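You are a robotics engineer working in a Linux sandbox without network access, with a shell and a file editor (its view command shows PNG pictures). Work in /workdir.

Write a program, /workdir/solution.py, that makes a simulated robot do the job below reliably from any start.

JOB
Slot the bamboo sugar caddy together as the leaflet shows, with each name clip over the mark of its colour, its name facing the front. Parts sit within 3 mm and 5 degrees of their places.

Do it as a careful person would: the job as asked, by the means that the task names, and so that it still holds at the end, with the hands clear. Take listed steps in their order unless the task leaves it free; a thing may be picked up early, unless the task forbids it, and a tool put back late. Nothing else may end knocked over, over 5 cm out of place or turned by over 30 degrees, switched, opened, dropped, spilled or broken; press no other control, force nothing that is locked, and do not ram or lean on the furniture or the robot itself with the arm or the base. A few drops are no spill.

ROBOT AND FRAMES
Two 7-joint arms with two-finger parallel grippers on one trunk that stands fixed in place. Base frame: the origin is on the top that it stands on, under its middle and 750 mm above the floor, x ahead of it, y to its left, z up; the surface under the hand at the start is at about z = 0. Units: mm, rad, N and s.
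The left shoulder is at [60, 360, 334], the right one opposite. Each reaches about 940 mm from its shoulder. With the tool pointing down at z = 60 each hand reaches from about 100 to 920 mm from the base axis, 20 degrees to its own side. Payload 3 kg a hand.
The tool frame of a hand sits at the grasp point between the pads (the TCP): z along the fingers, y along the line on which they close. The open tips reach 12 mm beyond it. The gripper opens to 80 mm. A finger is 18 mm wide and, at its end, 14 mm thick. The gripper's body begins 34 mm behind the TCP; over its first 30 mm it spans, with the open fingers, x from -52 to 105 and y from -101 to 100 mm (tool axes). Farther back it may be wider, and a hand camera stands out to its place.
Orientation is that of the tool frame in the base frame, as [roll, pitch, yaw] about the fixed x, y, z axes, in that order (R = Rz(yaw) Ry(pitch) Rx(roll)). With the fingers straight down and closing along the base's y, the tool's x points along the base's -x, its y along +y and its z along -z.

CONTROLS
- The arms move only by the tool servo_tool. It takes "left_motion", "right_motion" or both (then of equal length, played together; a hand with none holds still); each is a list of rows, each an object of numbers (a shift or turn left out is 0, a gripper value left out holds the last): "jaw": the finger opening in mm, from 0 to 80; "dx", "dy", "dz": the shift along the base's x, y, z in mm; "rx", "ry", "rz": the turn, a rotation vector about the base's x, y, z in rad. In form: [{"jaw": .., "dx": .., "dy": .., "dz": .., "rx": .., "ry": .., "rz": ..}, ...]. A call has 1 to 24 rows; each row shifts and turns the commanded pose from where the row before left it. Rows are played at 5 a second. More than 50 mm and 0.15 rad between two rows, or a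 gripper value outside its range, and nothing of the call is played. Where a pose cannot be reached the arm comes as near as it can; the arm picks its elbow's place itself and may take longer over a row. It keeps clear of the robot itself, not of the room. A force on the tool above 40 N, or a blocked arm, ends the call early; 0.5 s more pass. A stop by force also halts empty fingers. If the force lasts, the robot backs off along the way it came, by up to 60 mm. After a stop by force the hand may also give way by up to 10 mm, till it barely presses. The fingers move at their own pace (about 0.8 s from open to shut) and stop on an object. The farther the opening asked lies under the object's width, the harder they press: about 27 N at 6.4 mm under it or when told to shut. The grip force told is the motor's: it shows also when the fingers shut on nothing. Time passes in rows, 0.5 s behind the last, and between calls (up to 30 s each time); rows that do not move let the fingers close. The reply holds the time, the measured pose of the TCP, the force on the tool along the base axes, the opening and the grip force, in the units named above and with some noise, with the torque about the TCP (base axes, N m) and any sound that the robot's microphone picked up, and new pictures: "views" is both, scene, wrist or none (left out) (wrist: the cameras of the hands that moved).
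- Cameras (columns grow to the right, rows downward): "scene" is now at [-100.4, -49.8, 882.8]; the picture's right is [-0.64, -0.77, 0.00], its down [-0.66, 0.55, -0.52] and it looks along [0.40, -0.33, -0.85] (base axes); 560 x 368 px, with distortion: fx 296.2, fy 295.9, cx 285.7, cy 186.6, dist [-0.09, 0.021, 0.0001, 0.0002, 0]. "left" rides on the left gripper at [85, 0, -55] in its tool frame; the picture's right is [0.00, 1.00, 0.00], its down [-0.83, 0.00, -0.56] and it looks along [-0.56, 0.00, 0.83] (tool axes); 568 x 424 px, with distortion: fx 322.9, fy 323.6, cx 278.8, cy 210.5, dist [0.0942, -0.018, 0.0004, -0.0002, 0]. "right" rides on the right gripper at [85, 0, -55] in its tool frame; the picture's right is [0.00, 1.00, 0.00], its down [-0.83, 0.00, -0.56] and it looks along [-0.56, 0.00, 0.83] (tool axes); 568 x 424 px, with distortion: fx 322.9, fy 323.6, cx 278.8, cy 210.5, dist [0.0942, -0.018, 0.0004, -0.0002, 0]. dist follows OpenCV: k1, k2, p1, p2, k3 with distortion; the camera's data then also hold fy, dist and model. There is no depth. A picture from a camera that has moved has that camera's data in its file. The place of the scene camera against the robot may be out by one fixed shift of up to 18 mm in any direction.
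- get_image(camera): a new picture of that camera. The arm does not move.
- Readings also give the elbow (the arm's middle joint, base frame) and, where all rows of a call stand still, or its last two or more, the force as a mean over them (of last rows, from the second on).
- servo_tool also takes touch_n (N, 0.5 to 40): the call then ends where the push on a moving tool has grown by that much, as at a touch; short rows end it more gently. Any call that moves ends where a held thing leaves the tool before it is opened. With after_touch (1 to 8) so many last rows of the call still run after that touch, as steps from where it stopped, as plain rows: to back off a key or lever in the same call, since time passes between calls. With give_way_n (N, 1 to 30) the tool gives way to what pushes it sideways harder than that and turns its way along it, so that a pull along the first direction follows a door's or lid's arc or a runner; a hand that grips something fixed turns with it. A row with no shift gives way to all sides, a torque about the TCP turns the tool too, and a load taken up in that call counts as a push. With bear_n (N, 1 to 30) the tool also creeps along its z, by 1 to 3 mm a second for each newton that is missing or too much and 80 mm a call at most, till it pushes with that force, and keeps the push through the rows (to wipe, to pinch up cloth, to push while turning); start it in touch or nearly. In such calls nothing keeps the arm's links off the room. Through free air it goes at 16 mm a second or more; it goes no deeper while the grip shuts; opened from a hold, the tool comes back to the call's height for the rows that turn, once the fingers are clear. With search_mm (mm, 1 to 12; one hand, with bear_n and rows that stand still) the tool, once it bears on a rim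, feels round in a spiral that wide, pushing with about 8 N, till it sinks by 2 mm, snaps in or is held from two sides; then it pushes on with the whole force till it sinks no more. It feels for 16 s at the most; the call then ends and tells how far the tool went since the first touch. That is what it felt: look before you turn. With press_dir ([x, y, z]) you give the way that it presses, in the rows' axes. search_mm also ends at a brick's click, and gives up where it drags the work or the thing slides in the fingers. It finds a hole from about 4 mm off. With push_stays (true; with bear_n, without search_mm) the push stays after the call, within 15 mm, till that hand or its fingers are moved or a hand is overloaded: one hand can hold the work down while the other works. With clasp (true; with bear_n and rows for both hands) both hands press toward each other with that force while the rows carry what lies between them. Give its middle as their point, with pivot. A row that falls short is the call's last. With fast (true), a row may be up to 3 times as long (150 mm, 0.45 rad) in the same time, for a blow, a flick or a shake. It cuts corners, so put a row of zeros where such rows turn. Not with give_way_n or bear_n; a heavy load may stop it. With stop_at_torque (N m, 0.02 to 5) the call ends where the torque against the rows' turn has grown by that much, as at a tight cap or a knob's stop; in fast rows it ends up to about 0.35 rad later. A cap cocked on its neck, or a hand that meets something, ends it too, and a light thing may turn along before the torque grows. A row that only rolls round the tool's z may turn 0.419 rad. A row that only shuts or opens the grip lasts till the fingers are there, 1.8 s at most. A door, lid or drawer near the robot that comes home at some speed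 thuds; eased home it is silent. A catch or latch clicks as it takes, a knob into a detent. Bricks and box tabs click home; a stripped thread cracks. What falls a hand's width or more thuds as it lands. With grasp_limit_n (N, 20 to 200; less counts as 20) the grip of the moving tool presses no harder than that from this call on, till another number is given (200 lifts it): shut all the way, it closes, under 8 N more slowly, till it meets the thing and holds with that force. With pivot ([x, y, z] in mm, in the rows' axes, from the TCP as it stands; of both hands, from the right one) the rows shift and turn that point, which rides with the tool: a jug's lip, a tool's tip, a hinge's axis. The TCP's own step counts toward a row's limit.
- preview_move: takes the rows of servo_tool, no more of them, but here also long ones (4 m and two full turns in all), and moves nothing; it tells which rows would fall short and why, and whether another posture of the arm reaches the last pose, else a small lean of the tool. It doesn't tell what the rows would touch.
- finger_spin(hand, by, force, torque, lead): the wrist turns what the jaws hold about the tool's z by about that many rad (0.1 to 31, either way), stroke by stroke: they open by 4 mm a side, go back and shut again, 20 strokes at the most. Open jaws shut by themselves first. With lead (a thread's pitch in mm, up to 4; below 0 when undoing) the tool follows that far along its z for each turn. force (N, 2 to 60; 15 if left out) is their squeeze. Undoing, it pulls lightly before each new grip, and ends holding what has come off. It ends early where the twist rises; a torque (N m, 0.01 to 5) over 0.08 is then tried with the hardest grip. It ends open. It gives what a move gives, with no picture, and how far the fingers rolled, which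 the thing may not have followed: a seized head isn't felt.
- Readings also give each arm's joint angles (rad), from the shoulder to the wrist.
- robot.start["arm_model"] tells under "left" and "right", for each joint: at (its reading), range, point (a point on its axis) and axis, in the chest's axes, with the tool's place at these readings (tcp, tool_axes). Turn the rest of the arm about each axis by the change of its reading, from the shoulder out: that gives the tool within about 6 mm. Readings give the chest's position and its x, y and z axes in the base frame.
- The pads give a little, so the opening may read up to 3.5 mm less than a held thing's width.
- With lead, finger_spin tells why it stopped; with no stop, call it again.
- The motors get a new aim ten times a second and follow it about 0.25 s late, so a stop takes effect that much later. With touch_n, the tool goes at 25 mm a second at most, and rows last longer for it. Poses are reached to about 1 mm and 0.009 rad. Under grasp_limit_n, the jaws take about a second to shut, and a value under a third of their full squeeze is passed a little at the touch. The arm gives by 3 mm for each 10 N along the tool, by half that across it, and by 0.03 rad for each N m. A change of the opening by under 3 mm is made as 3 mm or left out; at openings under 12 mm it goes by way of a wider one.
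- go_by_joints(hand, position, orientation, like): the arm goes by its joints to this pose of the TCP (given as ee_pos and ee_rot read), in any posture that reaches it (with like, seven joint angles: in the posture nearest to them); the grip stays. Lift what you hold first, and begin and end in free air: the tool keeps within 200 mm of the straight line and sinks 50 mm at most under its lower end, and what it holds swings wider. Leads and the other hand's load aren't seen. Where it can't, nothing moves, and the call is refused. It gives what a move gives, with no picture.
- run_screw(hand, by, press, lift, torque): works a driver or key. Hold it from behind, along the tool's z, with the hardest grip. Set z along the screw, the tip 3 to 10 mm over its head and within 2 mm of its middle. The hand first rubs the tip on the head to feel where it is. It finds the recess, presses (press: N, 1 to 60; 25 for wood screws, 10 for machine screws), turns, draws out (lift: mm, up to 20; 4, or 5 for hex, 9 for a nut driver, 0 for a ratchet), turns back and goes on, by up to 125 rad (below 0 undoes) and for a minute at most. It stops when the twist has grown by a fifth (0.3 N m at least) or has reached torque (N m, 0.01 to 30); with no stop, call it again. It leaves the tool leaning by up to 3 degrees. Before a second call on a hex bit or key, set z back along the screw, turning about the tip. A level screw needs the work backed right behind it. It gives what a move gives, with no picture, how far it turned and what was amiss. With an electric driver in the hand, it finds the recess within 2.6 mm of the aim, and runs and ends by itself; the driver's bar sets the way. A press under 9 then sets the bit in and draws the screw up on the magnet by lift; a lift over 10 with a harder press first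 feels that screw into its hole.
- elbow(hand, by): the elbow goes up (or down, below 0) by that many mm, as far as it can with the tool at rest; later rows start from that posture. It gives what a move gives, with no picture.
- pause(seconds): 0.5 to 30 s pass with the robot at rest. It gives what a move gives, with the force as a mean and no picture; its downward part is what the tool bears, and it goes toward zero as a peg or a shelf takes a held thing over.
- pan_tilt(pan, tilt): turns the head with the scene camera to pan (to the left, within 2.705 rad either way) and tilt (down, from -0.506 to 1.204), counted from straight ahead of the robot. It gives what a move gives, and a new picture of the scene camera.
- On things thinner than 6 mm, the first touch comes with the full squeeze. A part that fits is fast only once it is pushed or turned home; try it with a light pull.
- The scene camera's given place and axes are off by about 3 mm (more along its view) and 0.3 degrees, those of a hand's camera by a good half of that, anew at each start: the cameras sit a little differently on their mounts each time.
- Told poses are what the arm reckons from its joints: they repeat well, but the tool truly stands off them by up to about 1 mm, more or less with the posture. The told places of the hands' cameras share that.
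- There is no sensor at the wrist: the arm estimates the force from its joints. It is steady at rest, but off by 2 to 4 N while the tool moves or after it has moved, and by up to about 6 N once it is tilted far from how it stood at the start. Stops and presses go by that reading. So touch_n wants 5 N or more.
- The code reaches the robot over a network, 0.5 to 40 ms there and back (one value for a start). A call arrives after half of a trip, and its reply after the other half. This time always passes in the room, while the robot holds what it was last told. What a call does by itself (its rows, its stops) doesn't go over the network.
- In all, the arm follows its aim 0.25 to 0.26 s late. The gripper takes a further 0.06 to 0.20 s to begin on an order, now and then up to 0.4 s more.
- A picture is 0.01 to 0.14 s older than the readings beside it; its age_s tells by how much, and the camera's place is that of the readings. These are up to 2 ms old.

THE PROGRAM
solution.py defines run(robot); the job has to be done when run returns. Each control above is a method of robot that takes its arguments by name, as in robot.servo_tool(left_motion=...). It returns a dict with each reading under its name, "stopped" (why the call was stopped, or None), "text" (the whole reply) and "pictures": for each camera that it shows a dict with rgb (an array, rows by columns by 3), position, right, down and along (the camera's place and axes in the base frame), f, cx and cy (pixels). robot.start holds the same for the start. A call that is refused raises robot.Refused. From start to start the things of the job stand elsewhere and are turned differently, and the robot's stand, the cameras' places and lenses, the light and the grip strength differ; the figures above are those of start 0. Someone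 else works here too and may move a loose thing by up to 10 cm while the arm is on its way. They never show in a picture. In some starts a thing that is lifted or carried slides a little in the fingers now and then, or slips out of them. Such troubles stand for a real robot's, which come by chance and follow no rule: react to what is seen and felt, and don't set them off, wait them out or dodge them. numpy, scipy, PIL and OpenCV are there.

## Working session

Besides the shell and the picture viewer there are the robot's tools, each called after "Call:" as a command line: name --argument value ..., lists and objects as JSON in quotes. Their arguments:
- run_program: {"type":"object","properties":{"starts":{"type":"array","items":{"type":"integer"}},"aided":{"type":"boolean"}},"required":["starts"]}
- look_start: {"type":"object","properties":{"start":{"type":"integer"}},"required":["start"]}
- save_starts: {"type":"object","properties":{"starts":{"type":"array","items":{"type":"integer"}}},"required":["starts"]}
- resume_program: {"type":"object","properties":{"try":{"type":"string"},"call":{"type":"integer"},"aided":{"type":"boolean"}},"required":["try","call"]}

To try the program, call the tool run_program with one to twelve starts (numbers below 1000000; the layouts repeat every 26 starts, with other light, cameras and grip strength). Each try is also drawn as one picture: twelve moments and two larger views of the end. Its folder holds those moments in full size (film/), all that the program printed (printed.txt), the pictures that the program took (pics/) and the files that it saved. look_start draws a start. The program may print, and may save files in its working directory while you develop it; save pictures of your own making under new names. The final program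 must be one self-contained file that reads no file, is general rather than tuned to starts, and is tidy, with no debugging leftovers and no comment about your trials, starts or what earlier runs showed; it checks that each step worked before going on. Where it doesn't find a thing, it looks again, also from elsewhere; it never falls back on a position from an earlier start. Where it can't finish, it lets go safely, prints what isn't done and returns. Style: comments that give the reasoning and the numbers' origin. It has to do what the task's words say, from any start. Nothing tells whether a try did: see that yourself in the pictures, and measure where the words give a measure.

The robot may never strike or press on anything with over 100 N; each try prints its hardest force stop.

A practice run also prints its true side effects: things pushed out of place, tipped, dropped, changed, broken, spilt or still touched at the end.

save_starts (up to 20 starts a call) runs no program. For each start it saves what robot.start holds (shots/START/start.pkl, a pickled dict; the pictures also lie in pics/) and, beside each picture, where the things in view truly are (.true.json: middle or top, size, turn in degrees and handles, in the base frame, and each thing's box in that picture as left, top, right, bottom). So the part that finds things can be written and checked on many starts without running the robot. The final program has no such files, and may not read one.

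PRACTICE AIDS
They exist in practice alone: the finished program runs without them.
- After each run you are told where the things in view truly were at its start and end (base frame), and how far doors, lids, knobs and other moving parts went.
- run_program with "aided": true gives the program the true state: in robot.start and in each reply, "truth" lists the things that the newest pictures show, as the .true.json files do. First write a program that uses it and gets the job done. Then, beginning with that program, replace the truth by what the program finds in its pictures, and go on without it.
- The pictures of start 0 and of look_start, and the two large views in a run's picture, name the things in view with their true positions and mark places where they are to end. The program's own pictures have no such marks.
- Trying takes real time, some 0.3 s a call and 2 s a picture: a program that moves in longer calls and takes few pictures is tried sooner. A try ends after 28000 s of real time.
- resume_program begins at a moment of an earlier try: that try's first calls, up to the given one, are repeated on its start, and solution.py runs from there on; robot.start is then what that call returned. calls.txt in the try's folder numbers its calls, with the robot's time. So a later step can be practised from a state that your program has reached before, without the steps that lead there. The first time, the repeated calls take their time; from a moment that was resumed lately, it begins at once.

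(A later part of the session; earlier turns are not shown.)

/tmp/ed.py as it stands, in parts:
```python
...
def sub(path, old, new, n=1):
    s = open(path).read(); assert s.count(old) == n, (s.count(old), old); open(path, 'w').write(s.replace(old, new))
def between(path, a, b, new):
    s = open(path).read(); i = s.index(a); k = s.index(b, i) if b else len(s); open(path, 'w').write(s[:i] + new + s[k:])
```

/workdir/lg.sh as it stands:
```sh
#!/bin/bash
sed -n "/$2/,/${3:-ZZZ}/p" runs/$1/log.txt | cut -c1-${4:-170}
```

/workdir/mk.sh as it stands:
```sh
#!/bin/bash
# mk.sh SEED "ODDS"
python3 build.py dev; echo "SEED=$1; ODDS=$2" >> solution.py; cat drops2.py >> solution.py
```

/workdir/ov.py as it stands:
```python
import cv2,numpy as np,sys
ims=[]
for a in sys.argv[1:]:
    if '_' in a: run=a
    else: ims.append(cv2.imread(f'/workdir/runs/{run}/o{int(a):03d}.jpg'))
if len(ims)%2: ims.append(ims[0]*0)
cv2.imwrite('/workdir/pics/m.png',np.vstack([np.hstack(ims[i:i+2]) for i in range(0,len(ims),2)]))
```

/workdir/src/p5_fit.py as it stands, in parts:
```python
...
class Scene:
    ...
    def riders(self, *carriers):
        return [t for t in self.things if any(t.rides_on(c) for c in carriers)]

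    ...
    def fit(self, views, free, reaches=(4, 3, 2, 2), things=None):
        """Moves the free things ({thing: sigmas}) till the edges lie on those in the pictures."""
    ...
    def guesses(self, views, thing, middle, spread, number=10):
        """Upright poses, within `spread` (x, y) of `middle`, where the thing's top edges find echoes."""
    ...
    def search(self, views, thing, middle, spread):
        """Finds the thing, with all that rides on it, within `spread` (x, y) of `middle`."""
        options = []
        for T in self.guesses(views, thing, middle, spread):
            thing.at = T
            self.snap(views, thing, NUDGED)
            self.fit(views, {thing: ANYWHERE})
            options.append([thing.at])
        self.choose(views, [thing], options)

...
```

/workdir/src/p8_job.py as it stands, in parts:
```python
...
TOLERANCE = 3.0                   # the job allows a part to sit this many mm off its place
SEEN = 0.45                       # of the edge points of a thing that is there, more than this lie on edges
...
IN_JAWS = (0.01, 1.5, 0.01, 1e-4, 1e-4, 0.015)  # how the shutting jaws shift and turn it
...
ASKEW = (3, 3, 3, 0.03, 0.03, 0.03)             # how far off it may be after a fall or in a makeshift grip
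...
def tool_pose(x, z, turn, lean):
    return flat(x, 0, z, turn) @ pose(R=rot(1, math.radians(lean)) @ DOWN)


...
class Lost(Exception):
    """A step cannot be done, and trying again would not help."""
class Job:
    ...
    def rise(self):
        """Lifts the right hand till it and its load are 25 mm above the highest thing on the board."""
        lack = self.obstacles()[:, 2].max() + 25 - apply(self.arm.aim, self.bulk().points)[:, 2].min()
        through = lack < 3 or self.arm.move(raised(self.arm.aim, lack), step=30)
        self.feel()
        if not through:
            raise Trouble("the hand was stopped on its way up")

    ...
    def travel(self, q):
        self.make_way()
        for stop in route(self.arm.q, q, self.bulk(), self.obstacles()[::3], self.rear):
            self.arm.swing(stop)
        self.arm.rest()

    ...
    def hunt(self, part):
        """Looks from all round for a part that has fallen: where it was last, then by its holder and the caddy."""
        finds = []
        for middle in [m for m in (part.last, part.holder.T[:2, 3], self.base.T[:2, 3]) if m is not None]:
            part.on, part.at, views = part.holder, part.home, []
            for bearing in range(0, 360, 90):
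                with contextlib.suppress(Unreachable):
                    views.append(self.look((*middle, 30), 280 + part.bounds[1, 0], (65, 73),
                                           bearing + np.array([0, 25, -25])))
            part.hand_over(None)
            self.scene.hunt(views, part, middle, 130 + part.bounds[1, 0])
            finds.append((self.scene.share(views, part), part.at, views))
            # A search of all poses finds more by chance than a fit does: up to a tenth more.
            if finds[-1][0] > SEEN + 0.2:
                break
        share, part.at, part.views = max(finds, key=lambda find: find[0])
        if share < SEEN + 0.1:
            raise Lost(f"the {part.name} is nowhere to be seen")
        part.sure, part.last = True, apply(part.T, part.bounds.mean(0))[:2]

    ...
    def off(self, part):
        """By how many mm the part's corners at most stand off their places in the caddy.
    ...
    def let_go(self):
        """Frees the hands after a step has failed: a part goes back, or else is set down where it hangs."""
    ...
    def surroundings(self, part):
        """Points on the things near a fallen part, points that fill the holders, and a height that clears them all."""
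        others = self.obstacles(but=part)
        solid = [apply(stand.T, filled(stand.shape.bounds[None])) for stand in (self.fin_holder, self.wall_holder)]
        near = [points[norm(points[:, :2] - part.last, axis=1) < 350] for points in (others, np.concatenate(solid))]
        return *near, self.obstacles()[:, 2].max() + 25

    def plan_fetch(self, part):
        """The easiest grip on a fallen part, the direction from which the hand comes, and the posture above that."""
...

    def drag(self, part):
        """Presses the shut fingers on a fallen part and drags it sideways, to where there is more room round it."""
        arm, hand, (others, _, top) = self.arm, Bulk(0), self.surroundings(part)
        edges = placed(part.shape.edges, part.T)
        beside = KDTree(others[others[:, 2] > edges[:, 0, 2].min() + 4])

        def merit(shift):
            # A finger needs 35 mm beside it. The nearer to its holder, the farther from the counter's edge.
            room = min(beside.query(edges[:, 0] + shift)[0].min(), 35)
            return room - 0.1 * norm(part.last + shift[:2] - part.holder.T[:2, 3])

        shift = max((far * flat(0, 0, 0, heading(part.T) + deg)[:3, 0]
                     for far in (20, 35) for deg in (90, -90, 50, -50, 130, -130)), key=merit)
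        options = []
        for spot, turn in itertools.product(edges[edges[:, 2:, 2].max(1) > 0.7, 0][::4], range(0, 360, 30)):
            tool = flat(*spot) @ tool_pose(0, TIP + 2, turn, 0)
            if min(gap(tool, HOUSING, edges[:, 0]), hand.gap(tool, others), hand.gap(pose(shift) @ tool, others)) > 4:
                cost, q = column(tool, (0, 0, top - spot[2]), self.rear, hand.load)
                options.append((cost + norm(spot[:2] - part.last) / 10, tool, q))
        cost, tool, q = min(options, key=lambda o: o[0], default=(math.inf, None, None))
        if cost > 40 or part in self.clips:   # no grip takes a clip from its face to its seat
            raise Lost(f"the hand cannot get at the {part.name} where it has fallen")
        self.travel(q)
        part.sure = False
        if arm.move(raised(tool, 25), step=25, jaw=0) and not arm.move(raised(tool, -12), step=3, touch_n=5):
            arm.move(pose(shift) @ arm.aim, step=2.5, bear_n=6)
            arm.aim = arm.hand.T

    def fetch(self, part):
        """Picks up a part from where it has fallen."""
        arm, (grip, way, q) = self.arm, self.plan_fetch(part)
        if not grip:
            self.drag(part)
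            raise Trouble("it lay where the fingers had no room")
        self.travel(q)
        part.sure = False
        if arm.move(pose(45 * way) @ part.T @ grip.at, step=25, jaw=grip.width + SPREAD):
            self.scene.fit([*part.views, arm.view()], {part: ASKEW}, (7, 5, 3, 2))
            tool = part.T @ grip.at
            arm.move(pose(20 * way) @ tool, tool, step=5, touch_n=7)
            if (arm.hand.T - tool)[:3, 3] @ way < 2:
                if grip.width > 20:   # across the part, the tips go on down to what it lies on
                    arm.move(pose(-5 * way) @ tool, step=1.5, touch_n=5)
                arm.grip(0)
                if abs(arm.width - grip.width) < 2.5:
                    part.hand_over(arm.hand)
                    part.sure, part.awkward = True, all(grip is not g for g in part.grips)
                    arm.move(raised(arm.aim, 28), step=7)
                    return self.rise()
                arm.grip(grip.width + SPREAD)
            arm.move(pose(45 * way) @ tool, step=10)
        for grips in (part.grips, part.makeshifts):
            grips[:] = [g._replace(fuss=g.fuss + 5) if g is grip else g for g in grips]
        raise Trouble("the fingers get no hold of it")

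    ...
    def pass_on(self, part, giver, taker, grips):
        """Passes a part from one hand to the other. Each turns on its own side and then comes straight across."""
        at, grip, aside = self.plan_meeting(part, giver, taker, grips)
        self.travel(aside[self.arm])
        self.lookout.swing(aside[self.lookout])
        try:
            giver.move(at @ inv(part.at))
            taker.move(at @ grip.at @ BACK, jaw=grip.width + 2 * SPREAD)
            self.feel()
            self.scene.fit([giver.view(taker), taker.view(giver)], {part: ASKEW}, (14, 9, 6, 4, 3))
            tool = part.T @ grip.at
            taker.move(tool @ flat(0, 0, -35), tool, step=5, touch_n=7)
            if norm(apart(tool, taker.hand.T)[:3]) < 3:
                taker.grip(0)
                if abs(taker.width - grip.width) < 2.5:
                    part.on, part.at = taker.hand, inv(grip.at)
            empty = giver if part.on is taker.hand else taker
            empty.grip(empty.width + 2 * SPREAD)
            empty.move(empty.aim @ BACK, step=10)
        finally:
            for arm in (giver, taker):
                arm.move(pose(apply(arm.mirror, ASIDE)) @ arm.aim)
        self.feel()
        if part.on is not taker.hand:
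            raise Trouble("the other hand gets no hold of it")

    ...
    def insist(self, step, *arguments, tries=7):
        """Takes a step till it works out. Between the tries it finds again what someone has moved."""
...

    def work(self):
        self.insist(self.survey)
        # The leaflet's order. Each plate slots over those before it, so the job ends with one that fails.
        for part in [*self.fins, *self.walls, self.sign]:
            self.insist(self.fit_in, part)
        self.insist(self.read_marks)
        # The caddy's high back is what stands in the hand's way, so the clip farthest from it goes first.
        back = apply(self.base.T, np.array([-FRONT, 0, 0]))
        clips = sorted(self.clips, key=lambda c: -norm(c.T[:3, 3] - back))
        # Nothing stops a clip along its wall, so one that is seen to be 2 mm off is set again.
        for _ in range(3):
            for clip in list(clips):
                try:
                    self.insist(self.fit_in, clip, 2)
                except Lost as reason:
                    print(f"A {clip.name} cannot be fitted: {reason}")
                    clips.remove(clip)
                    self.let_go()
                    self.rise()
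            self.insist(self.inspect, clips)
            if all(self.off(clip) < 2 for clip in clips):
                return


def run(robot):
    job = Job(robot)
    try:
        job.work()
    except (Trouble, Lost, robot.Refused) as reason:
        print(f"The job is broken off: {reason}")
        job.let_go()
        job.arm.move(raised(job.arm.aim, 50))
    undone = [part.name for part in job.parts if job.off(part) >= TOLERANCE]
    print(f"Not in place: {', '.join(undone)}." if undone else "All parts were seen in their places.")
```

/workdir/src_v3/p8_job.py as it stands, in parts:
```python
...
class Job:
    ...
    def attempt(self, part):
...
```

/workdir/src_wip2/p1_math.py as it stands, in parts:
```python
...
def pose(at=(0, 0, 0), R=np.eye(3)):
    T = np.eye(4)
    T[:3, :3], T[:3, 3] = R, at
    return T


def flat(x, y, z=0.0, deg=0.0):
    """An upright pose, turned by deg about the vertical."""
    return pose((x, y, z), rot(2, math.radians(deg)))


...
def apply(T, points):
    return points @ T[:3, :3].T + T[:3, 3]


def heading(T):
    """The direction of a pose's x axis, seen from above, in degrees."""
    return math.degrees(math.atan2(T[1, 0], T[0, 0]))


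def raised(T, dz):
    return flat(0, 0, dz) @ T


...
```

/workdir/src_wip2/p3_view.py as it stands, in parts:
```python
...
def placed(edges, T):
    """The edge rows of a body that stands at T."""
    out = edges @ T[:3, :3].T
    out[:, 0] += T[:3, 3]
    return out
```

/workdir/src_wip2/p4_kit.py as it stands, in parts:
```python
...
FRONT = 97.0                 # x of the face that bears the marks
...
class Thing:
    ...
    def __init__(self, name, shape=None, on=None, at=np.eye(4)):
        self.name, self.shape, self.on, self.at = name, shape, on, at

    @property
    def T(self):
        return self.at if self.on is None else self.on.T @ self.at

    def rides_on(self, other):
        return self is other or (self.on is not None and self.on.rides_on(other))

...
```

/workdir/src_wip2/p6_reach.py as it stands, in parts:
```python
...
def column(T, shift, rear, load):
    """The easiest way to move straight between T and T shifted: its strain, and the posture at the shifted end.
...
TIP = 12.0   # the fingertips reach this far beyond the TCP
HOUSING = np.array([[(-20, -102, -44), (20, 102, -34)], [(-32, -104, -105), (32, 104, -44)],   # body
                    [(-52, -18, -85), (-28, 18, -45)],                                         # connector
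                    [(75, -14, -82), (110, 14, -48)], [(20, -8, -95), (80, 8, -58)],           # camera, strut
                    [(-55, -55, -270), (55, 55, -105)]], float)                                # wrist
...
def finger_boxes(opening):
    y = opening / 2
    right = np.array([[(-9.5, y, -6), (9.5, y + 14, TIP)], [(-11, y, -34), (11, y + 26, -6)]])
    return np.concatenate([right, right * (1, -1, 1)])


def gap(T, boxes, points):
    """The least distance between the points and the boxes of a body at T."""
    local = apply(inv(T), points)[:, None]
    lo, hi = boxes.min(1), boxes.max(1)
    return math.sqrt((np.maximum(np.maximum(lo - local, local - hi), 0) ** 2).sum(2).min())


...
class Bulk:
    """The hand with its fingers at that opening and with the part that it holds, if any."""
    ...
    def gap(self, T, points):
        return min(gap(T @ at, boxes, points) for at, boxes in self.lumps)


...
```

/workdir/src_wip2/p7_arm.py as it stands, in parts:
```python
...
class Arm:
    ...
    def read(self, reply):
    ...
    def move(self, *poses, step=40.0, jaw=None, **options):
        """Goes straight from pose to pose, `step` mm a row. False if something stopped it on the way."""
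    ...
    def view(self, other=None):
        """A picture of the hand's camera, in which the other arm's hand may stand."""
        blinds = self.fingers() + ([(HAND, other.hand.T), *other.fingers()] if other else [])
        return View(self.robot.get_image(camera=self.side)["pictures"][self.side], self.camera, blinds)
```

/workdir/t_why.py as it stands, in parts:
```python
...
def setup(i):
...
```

```bash
cd /workdir; python3 ov.py 027_start28 67 68 69 70; grep -A3 "view .* left\|plan_meeting" runs/027_start{28,31}/log.txt | grep -E "fit (middle|header|low|high|fin).*of.*of" | cut -c1-150
```

```text
runs/027_start28/log.txt-   fit middle cross wall [1.8 -1.6 -0.6 -1.8 -0.4 0.4] 0.58of88 0.66of121 T [0.2 0.4 0.5] tilt 131/13.5
runs/027_start28/log.txt-   fit middle cross wall [-0.5 -2.7 -7.6 -1.3 -3.5 -0.3] 0.37of35 0.69of103 T [2.7 1.9 8. ] tilt 76/11.4
runs/027_start28/log.txt-   fit header sign [0.1 0.9 0.6 2.4 -0.1 -0.2] 0.92of56 0.87of65 T [0.9 -0.1 -0.6] tilt 130/-15.2
runs/027_start28/log.txt-   fit header sign [-0.1 1.6 -0.4 1.8 0. -0.2] 0.85of49 0.83of88 T [1.6 -1.2 -1. ] tilt 45/-39.0
runs/027_start31/log.txt-   fit middle cross wall [-0.4 1.5 2.1 2.1 0.3 0.2] 0.64of109 0.72of97 T [0.6 -0.9 -2.3] tilt 138/1.7
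runs/027_start31/log.txt-   fit middle cross wall [-2.4 0.7 0. 0.7 1.5 -0.1] 0.11of34 0.80of107 T [1.2 0.2 -1.5] tilt 68/42.6
```

View /workdir/pics/m.png

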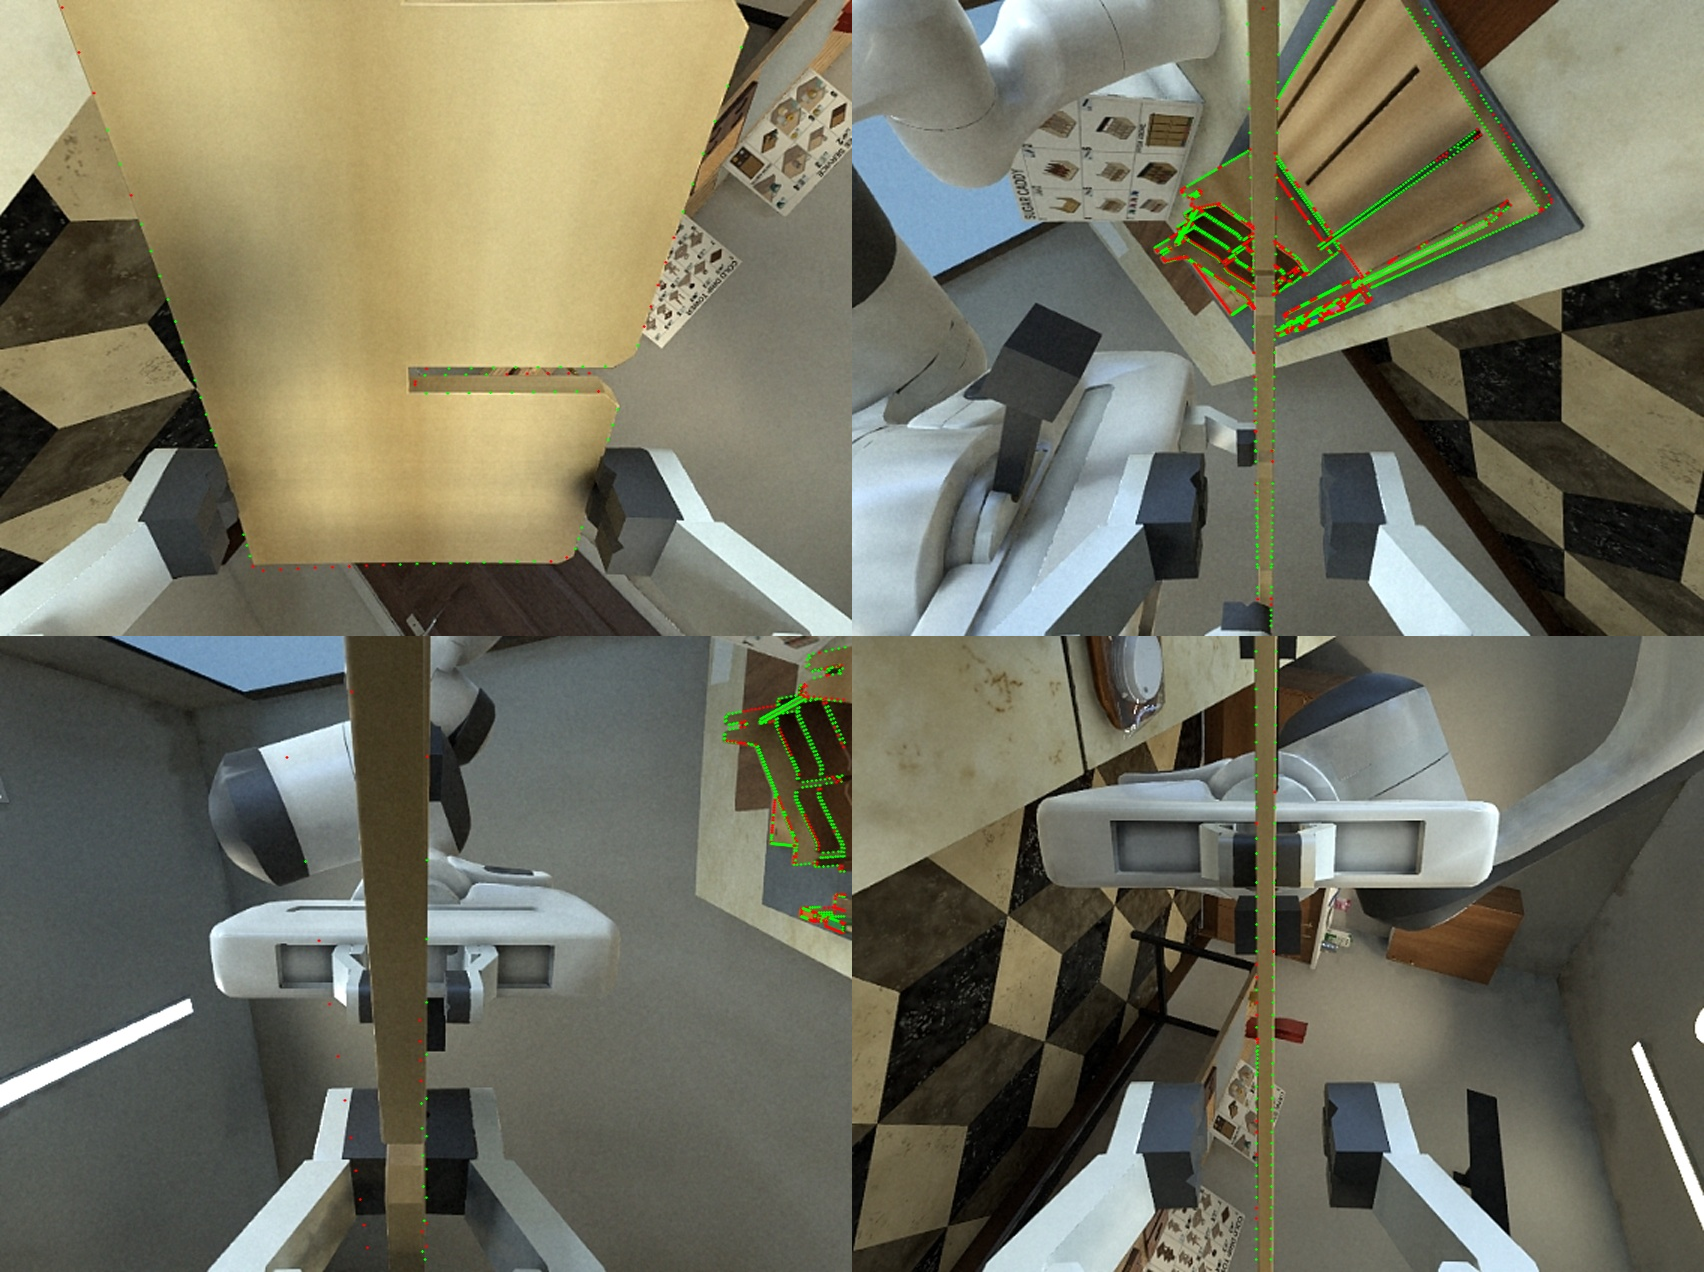

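```bash
cd /workdir; grep -n "sure" src_v6/*.py | cut -c1-160; ./lg.sh 027_start30 "view 3[0-9] " DROP | grep "fit caddy" | head; python3 ov.py 027_start30 40 45
```

```text
src_v6/p0_head.py:6:camera, which shows from the side how a part hangs in the right hand. Each part is measured before it
src_v6/p4_kit.py:4:# The sizes were measured with the hand camera. A part's x runs along it, y through it and
src_v6/p5_fit.py:100:        """Measures a part that has most likely stayed put, but may have slid in its own plane to about one
src_v6/p7_arm.py:10:    """One arm. Rows shift the commanded pose, so that (`aim`) is kept beside the measured one."""
src_v6/p8_job.py:71:        self.sure = True   # False while its place is assumed rather than seen
src_v6/p8_job.py:94:        # Homes are the holders' slots, measured like the shapes. A fin first meets the caddy with its tabs,
src_v6/p8_job.py:132:        """Makes sure that the fingers still have their part, if any, between them."""
src_v6/p8_job.py:135:            part.on, part.at, part.sure = part.holder, part.home, False
src_v6/p8_job.py:304:        """Measures a part that has dropped to the pose it is given, or has stuck up to 30 mm above that."""
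src_v6/p8_job.py:307:        part.sure = share > SEEN
src_v6/p8_job.py:317:                part.on, part.at, part.sure = stand, at, False
src_v6/p8_job.py:325:                part.sure = False
src_v6/p8_job.py:328:            part.sure = share > SEEN
src_v6/p8_job.py:329:            if part.sure:
src_v6/p8_job.py:342:        if part.on is not self.base or not part.sure:
src_v6/p8_job.py:400:        part.sure = self.scene.track([view], part, STANDING, (0,), spans=(4, 0, 0, 0, 0, 0)) > SEEN
src_v6/p8_job.py:401:        if not part.sure:
src_v6/p8_job.py:470:        """The left camera's picture, trued on the caddy, so that what it shows is measured against that."""
src_v6/p8_job.py:479:        """Measures how the held part hangs over the caddy."""
src_v6/p8_job.py:549:        own, part.sure = self.arm.view(), False
src_v6/p8_job.py:554:            part.sure = False   # so it gets a second look, from elsewhere, before it is taken out again
src_v6/p8_job.py:601:        if not part.sure:
src_v6/p8_job.py:619:                # It may now sit askew on an end of its slot, so it is measured anew, and other grips get a chance.
src_v6/p8_job.py:620:                part.sure = False
src_v6/p8_job.py:627:        """Measures the clips from the front, where a shift along the wall shows best."""
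src_v6/p8_job.py:631:            clip.sure = self.scene.track([view], clip, IN_SLOT, (0,)) > SEEN
   fit caddy base [-0.2 -0.2 0.1 0. 0. 0. ] 0.64of829 agr 0.61 [380.6 -456.5 8.2] -0.5 T [-0.6 0.5 0.3] tilt 0/-0.0
   fit caddy base [0.5 0.1 0. 0. 0. -0.2] 0.60of325 agr 0.59 [381.1 -456.3 8.2] -0.5 T [-1.1 0.3 0.3] tilt 0/-0.0
   fit caddy base [0. 0.1 0. 0. 0. 0. ] 0.60of503 agr 0.59 [381. -456.3 8.2] -0.5 T [-1.1 0.3 0.3] tilt 0/-0.0
```

View /workdir/pics/m.png

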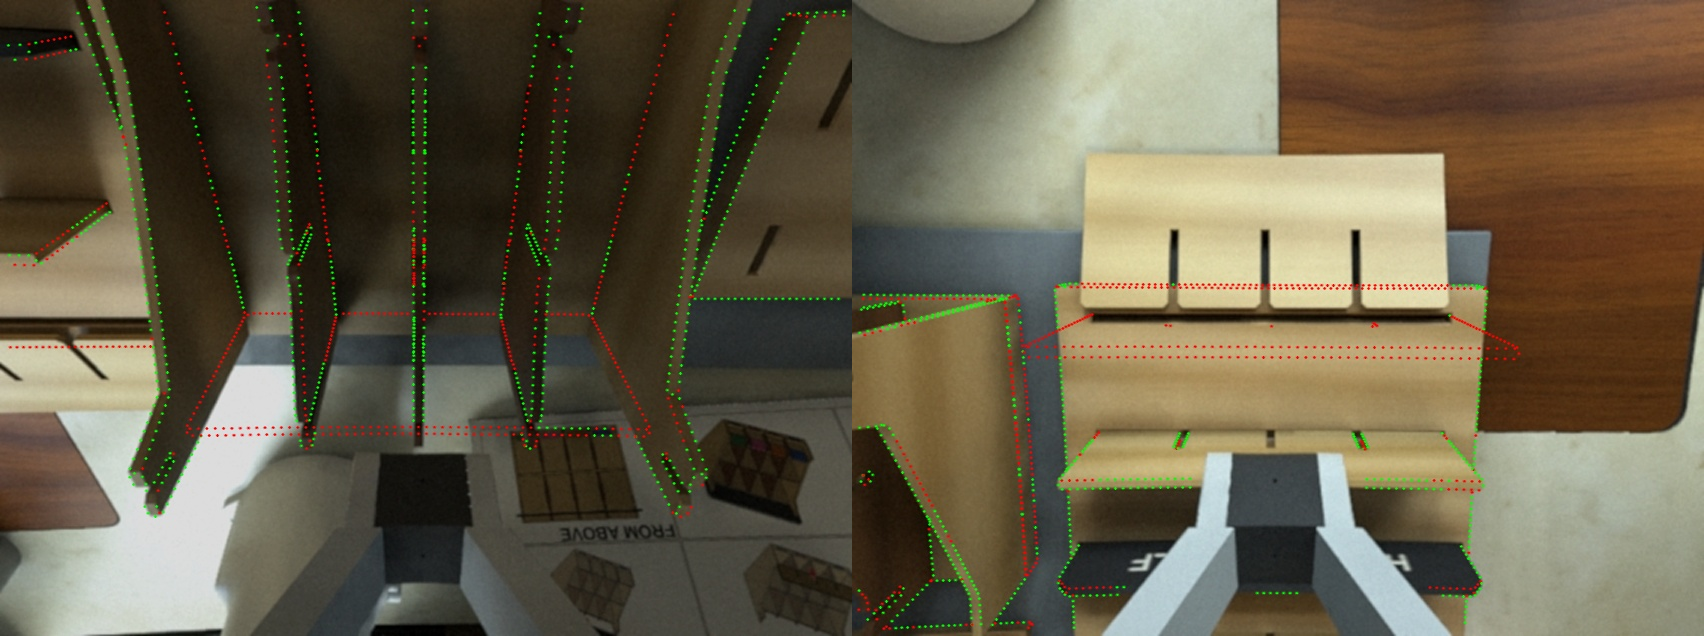

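```bash
cd /workdir; for f in $(grep -l "== refind" runs/0{18,21,22,23,24,25}_start*/log.txt 2>/dev/null); do echo -n "$f: "; grep -E "search caddy base" $f | awk '{printf "%s %s %s | ", $4,$5,$7}'; grep -A8 "== refind" $f | grep -E "search (wall|fin|clip)" | cut -c1-60 | tr '\n' ';'; echo; done
```

```text
runs/018_start43/log.txt: [371. -493.8 0.6 | [334.5 -471.8 2.7 | 
runs/021_start54/log.txt: [362. -515.2 0.8 | [391.3 -511.2 0.5 | 
runs/021_start63/log.txt: [324.9 -416.9 -86.7 | [325.6 -416.9 -86.6 | 
runs/024_start76/log.txt: [317.2 -421.9 0.1 | [318.5 -420.9 0.0 | 
runs/025_start77/log.txt: [327.4 -447.2 ] | [329. -446. -3.5 | 
```

```bash
cd /workdir; cat > /tmp/e6.py <<'EOF'
exec(open('/tmp/ed.py').read())
J='/workdir/src/p8_job.py'; F='/workdir/src/p5_fit.py'
sub('/workdir/src/p4_kit.py','''        self.name, self.shape, self.on, self.at = name, shape, on, at
''','''        self.name, self.shape, self.on, self.at = name, shape, on, at
        self.sure = True   # False while its place is assumed rather than seen
''')
sub(J,'''        self.sure = True       # False while its place is assumed rather than seen
''','')
sub(F,'''        return [t for t in self.things if any(t.rides_on(c) for c in carriers)]''','''        """The carriers, and all that is known to ride on them."""
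        return [t for t in self.things if t in carriers or (t.sure and any(t.rides_on(c) for c in carriers))]''')
sub(F,'for T in self.guesses(views, thing, middle, spread):','for T in [thing.at, *self.guesses(views, thing, middle, spread)]:')
sub(J,'self.scene.fit([giver.view(taker), taker.view(giver)], {part: ASKEW}, (14, 9, 6, 4, 3))','self.scene.fit([taker.view(giver)], {part: IN_JAWS}, (14, 9, 6, 4, 3))')
EOF
python3 /tmp/e6.py; cat > t_d.py <<'EOF'
from t_why import *
self, part, c = setup(16)
hand, (others, _, top) = Bulk(0), self.surroundings(part)
edges = placed(part.shape.edges, part.T)
sp = edges[edges[:, 2:, 2].max(1) > 0.7, 0]
print(len(sp), edges[:, 2:, 2].max())
for spot in sp[::2]:
    r=[]
    for turn in range(0,360,30):
        tool = flat(*spot) @ tool_pose(0, TIP + 2, turn, 0)
        r.append((min(gap(tool, HOUSING, edges[:, 0]), hand.gap(tool, others)), turn, gap(tool, HOUSING, edges[:, 0]), gap(tool, HOUSING, others), gap(tool, finger_boxes(0), others)))
    print(apply(inv(part.T), spot).round(), spot.round(), np.round(max(r),1))
EOF
python3 t_d.py
```

```text
38 0.7725890303791946
[93. -3. 50.] [ 451. -742.   69.] [ 13.1 270.   24.6  16.7  13.1]
[89. -2. 50.] [ 447. -743.   69.] [ 13.1 270.   23.4  15.8  13.1]
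[95.  0. 50.] [ 453. -740.   71.] [ 15.1 270.   26.2  18.8  15.1]
[82.  2. 25.] [ 439. -723.   53.] [ 20.  240.   26.   21.6  20. ]
[79.  0. 25.] [ 436. -725.   51.] [ 17.6 240.   23.3  18.5  17.6]
[75.  2. 50.] [ 432. -739.   72.] [ 15.5 270.   21.9  15.5  16.8]
[71.  2. 50.] [ 428. -739.   72.] [ 14.4 270.   20.8  14.4  17.1]
[12.  2. 75.] [ 370. -756.   92.] [  1.7 270.   27.8  13.9   1.7]
[ 8.  3. 75.] [ 366. -757.   92.] [  1.8 270.   27.8  14.    1.8]
[-0.  2. 37.] [ 357. -733.   63.] [  8.1 210.   18.6   8.1   9.2]
[-3.  0. 38.] [ 355. -735.   62.] [  5.4 210.   16.1   5.4   8.7]
[-8.  3. 75.] [ 351. -757.   92.] [  2.4 270.   27.9  14.1   2.4]
[-12.   2.  75.] [ 346. -757.   93.] [  1.9 270.   27.9  14.1   1.9]
[-71.   2. 100.] [ 288. -774.  112.] [  0.  330.   47.8  34.    0. ]
[-75.   2. 100.] [ 284. -774.  112.] [  0.  330.   47.8  34.    0. ]
[-82.   3.  50.] [ 276. -743.   74.] [  5.5 270.   14.9   5.5  16.8]
[-85.   0.  50.] [ 273. -745.   72.] [  3.9 270.   12.3   3.9  14.9]
[-89.   2. 100.] [ 270. -775.  113.] [  0.  330.   48.   34.2   0. ]
[-93.   2. 100.] [ 266. -775.  113.] [  0.  330.   48.   34.2   0. ]
```

```bash
cd /workdir; cat > /tmp/e7.py <<'EOF'
exec(open('/tmp/ed.py').read())
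J='/workdir/src/p8_job.py'
between(J,'    def drag(self, part):','    def fetch(self, part):','''    def ways_out(self, part):
        """Shifts that would give the hand more room at a fallen part, the most promising one first."""
        at, own, others, offers = part.at, apply(part.T, part.shape.points), self.surroundings(part)[0], []
        beside, leans = KDTree(others[others[:, 2] > own[:, 2].min() + 4]), abs(at[2, 1]) < 0.95
        for far, deg in itertools.product((20, 40, 65), (90, -90, 50, -50, 130, -130)):
            shift = far * flat(0, 0, 0, heading(at) + deg)[:3, 0]
            part.at = pose(shift) @ at
            # A plate that leans is worth dragging anyhow: it comes down flat. A finger needs 35 mm of room.
            room = min(beside.query(own + shift)[0].min(), 35)
            if room > 3 and (leans or self.plan_fetch(part)[0]):
                offers.append((far / 10 + norm(part.at[:2, 3] - part.holder.T[:2, 3]) / 10 - room, shift))
        part.at = at
        return [shift for _, shift in sorted(offers, key=lambda offer: offer[0])]

    def drag(self, part):
        """Presses the shut fingers on a fallen plate, as near its middle as they can get, and drags it sideways."""
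        arm, hand, (others, _, top) = self.arm, Bulk(0), self.surroundings(part)
        edges, presses = placed(part.shape.edges, part.T), []
        for spot, turn in itertools.product(edges[edges[:, 2:, 2].max(1) > 0.7, 0][::4], range(0, 360, 30)):
            tool = flat(*spot) @ tool_pose(0, TIP, turn, 0)
            if min(hand.gap(tool, others), hand.gap(raised(tool, 18), edges[:, 0])) > 4:
                cost, q = column(tool, (0, 0, top - spot[2]), self.rear, hand.load)
                if cost < 30:
                    presses.append((cost + norm(spot[:2] - part.last) / 10, tool, q))
        for shift, (_, tool, q) in itertools.product(self.ways_out(part), sorted(presses, key=lambda p: p[0])):
            if hand.gap(pose(shift) @ tool, others) > 4:
                self.travel(q)
                part.sure = False
                if arm.move(raised(tool, 25), step=25, jaw=0) and not arm.move(raised(tool, -10), step=3, touch_n=5):
                    arm.move(pose(shift) @ arm.aim, step=3, bear_n=6)
                    arm.aim = arm.hand.T
                return
        raise Lost(f"the hand cannot get at the {part.name} where it has fallen")

''')
sub(J,'''        if not grip:
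            self.drag(part)
''','''        if not grip and part in self.clips:
            raise Lost("a clip has fallen over, and no grip takes it from there to its seat")
        if not grip:
            self.drag(part)
''')
between(J,'    def work(self):','def run(robot):','''    def attempt(self, part, within=TOLERANCE):
        """Fits a part that others need not wait for. If that cannot be done, it frees the hands and says so."""
        try:
            self.insist(self.fit_in, part, within)
        except Lost as reason:
            print(f"The {part.name} is left out for now: {reason}")
            self.let_go()
            self.rise()
            return False
        return True

    def work(self):
        self.insist(self.survey)
        # The fins' order is free, so one that has fallen gets another turn once the others are out of its way.
        late = [fin for fin in self.fins if not self.attempt(fin)]
        # The leaflet's order. Each plate slots over those before it, so the job ends with one that fails.
        for part in [*late, *self.walls, self.sign]:
            self.insist(self.fit_in, part)
        self.insist(self.read_marks)
        # The caddy's high back is what stands in the hand's way, so the clip farthest from it goes first.
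        back = apply(self.base.T, np.array([-FRONT, 0, 0]))
        clips = sorted(self.clips, key=lambda c: -norm(c.T[:3, 3] - back))
        # Nothing stops a clip along its wall, so one that is seen to be 2 mm off is set again.
        for _ in range(3):
            clips = [clip for clip in clips if self.attempt(clip, 2)]
            self.insist(self.inspect, clips)
            if all(self.off(clip) < 2 for clip in clips):
                return


''')
EOF
python3 /tmp/e7.py; (timeout 570 python3 t_fetch.py 11 13 16 17  > /tmp/a.txt 2>&1 &  timeout 570 python3 t_fetch.py 1 9 24 32 > /tmp/b.txt 2>&1; wait); cat /tmp/a.txt /tmp/b.txt
```

```text
11 fin 2 tilt 90 z [24.0, 29.0]: -> the hand cannot get at the fin 2 where it has fallen
13 high cross wall tilt 59 z [26.0, 82.0]: -> drag [-40.  -0.   0.] at [-58. -13.  56.] cost 4.7 11s
16 fin 1 tilt 39 z [22.0, 113.0]: -> drag [-2. 65.  0.] at [70. 10. 59.] cost 0.0 2s
17 fin 3 tilt 22 z [26.0, 131.0]: -> drag [-24. -32.   0.] at [-8. -2. 86.] cost 0.0 3s
1 middle cross wall tilt 90 z [26.0, 31.0]: -> drag [-28.  28.   0.] at [16. 14. 75.] cost 2.5 45s
9 low cross wall tilt 90 z [26.0, 31.0]: -> drag [16. 13.  0.] at [ -0. -14.  25.] cost 1.9 36s
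24 low cross wall tilt 90 z [26.0, 31.0]: -> drag [-32.  23.   0.] at [-15.  14.  -0.] cost 0.0 28s
32 header sign tilt 90 z [26.0, 31.0]: -> drag [55. 35.  0.] at [  6. -14.   0.] cost 0.0 17s
```

```bash
cd /workdir; python3 - <<'EOF'
exec(open('/tmp/ed.py').read())
J='/workdir/src/p8_job.py'
sub(J,'''        arm, (grip, way, q) = self.arm, self.plan_fetch(part)
''','''        arm, (grip, way, q), part.sure = self.arm, self.plan_fetch(part), False
''')
sub(J,'''        self.travel(q)
        part.sure = False
        if arm.move(pose(45 * way)''','''        self.travel(q)
        if arm.move(pose(45 * way)''')
sub(J,'''                self.travel(q)
                part.sure = False
''','''                self.travel(q)
''')
sub(J,'''        if share < SEEN + 0.1:
            raise Lost''','''        if share < SEEN + 0.1:
            part.on, part.at = part.holder, part.home
            raise Lost''')
EOF
./mk.sh 1 "[.3,.3,.3,.5,.7,.7,.7,0,0,0,0]"; python3 -c "import solution"; rm -f log.txt
```

```text
(no output)
```

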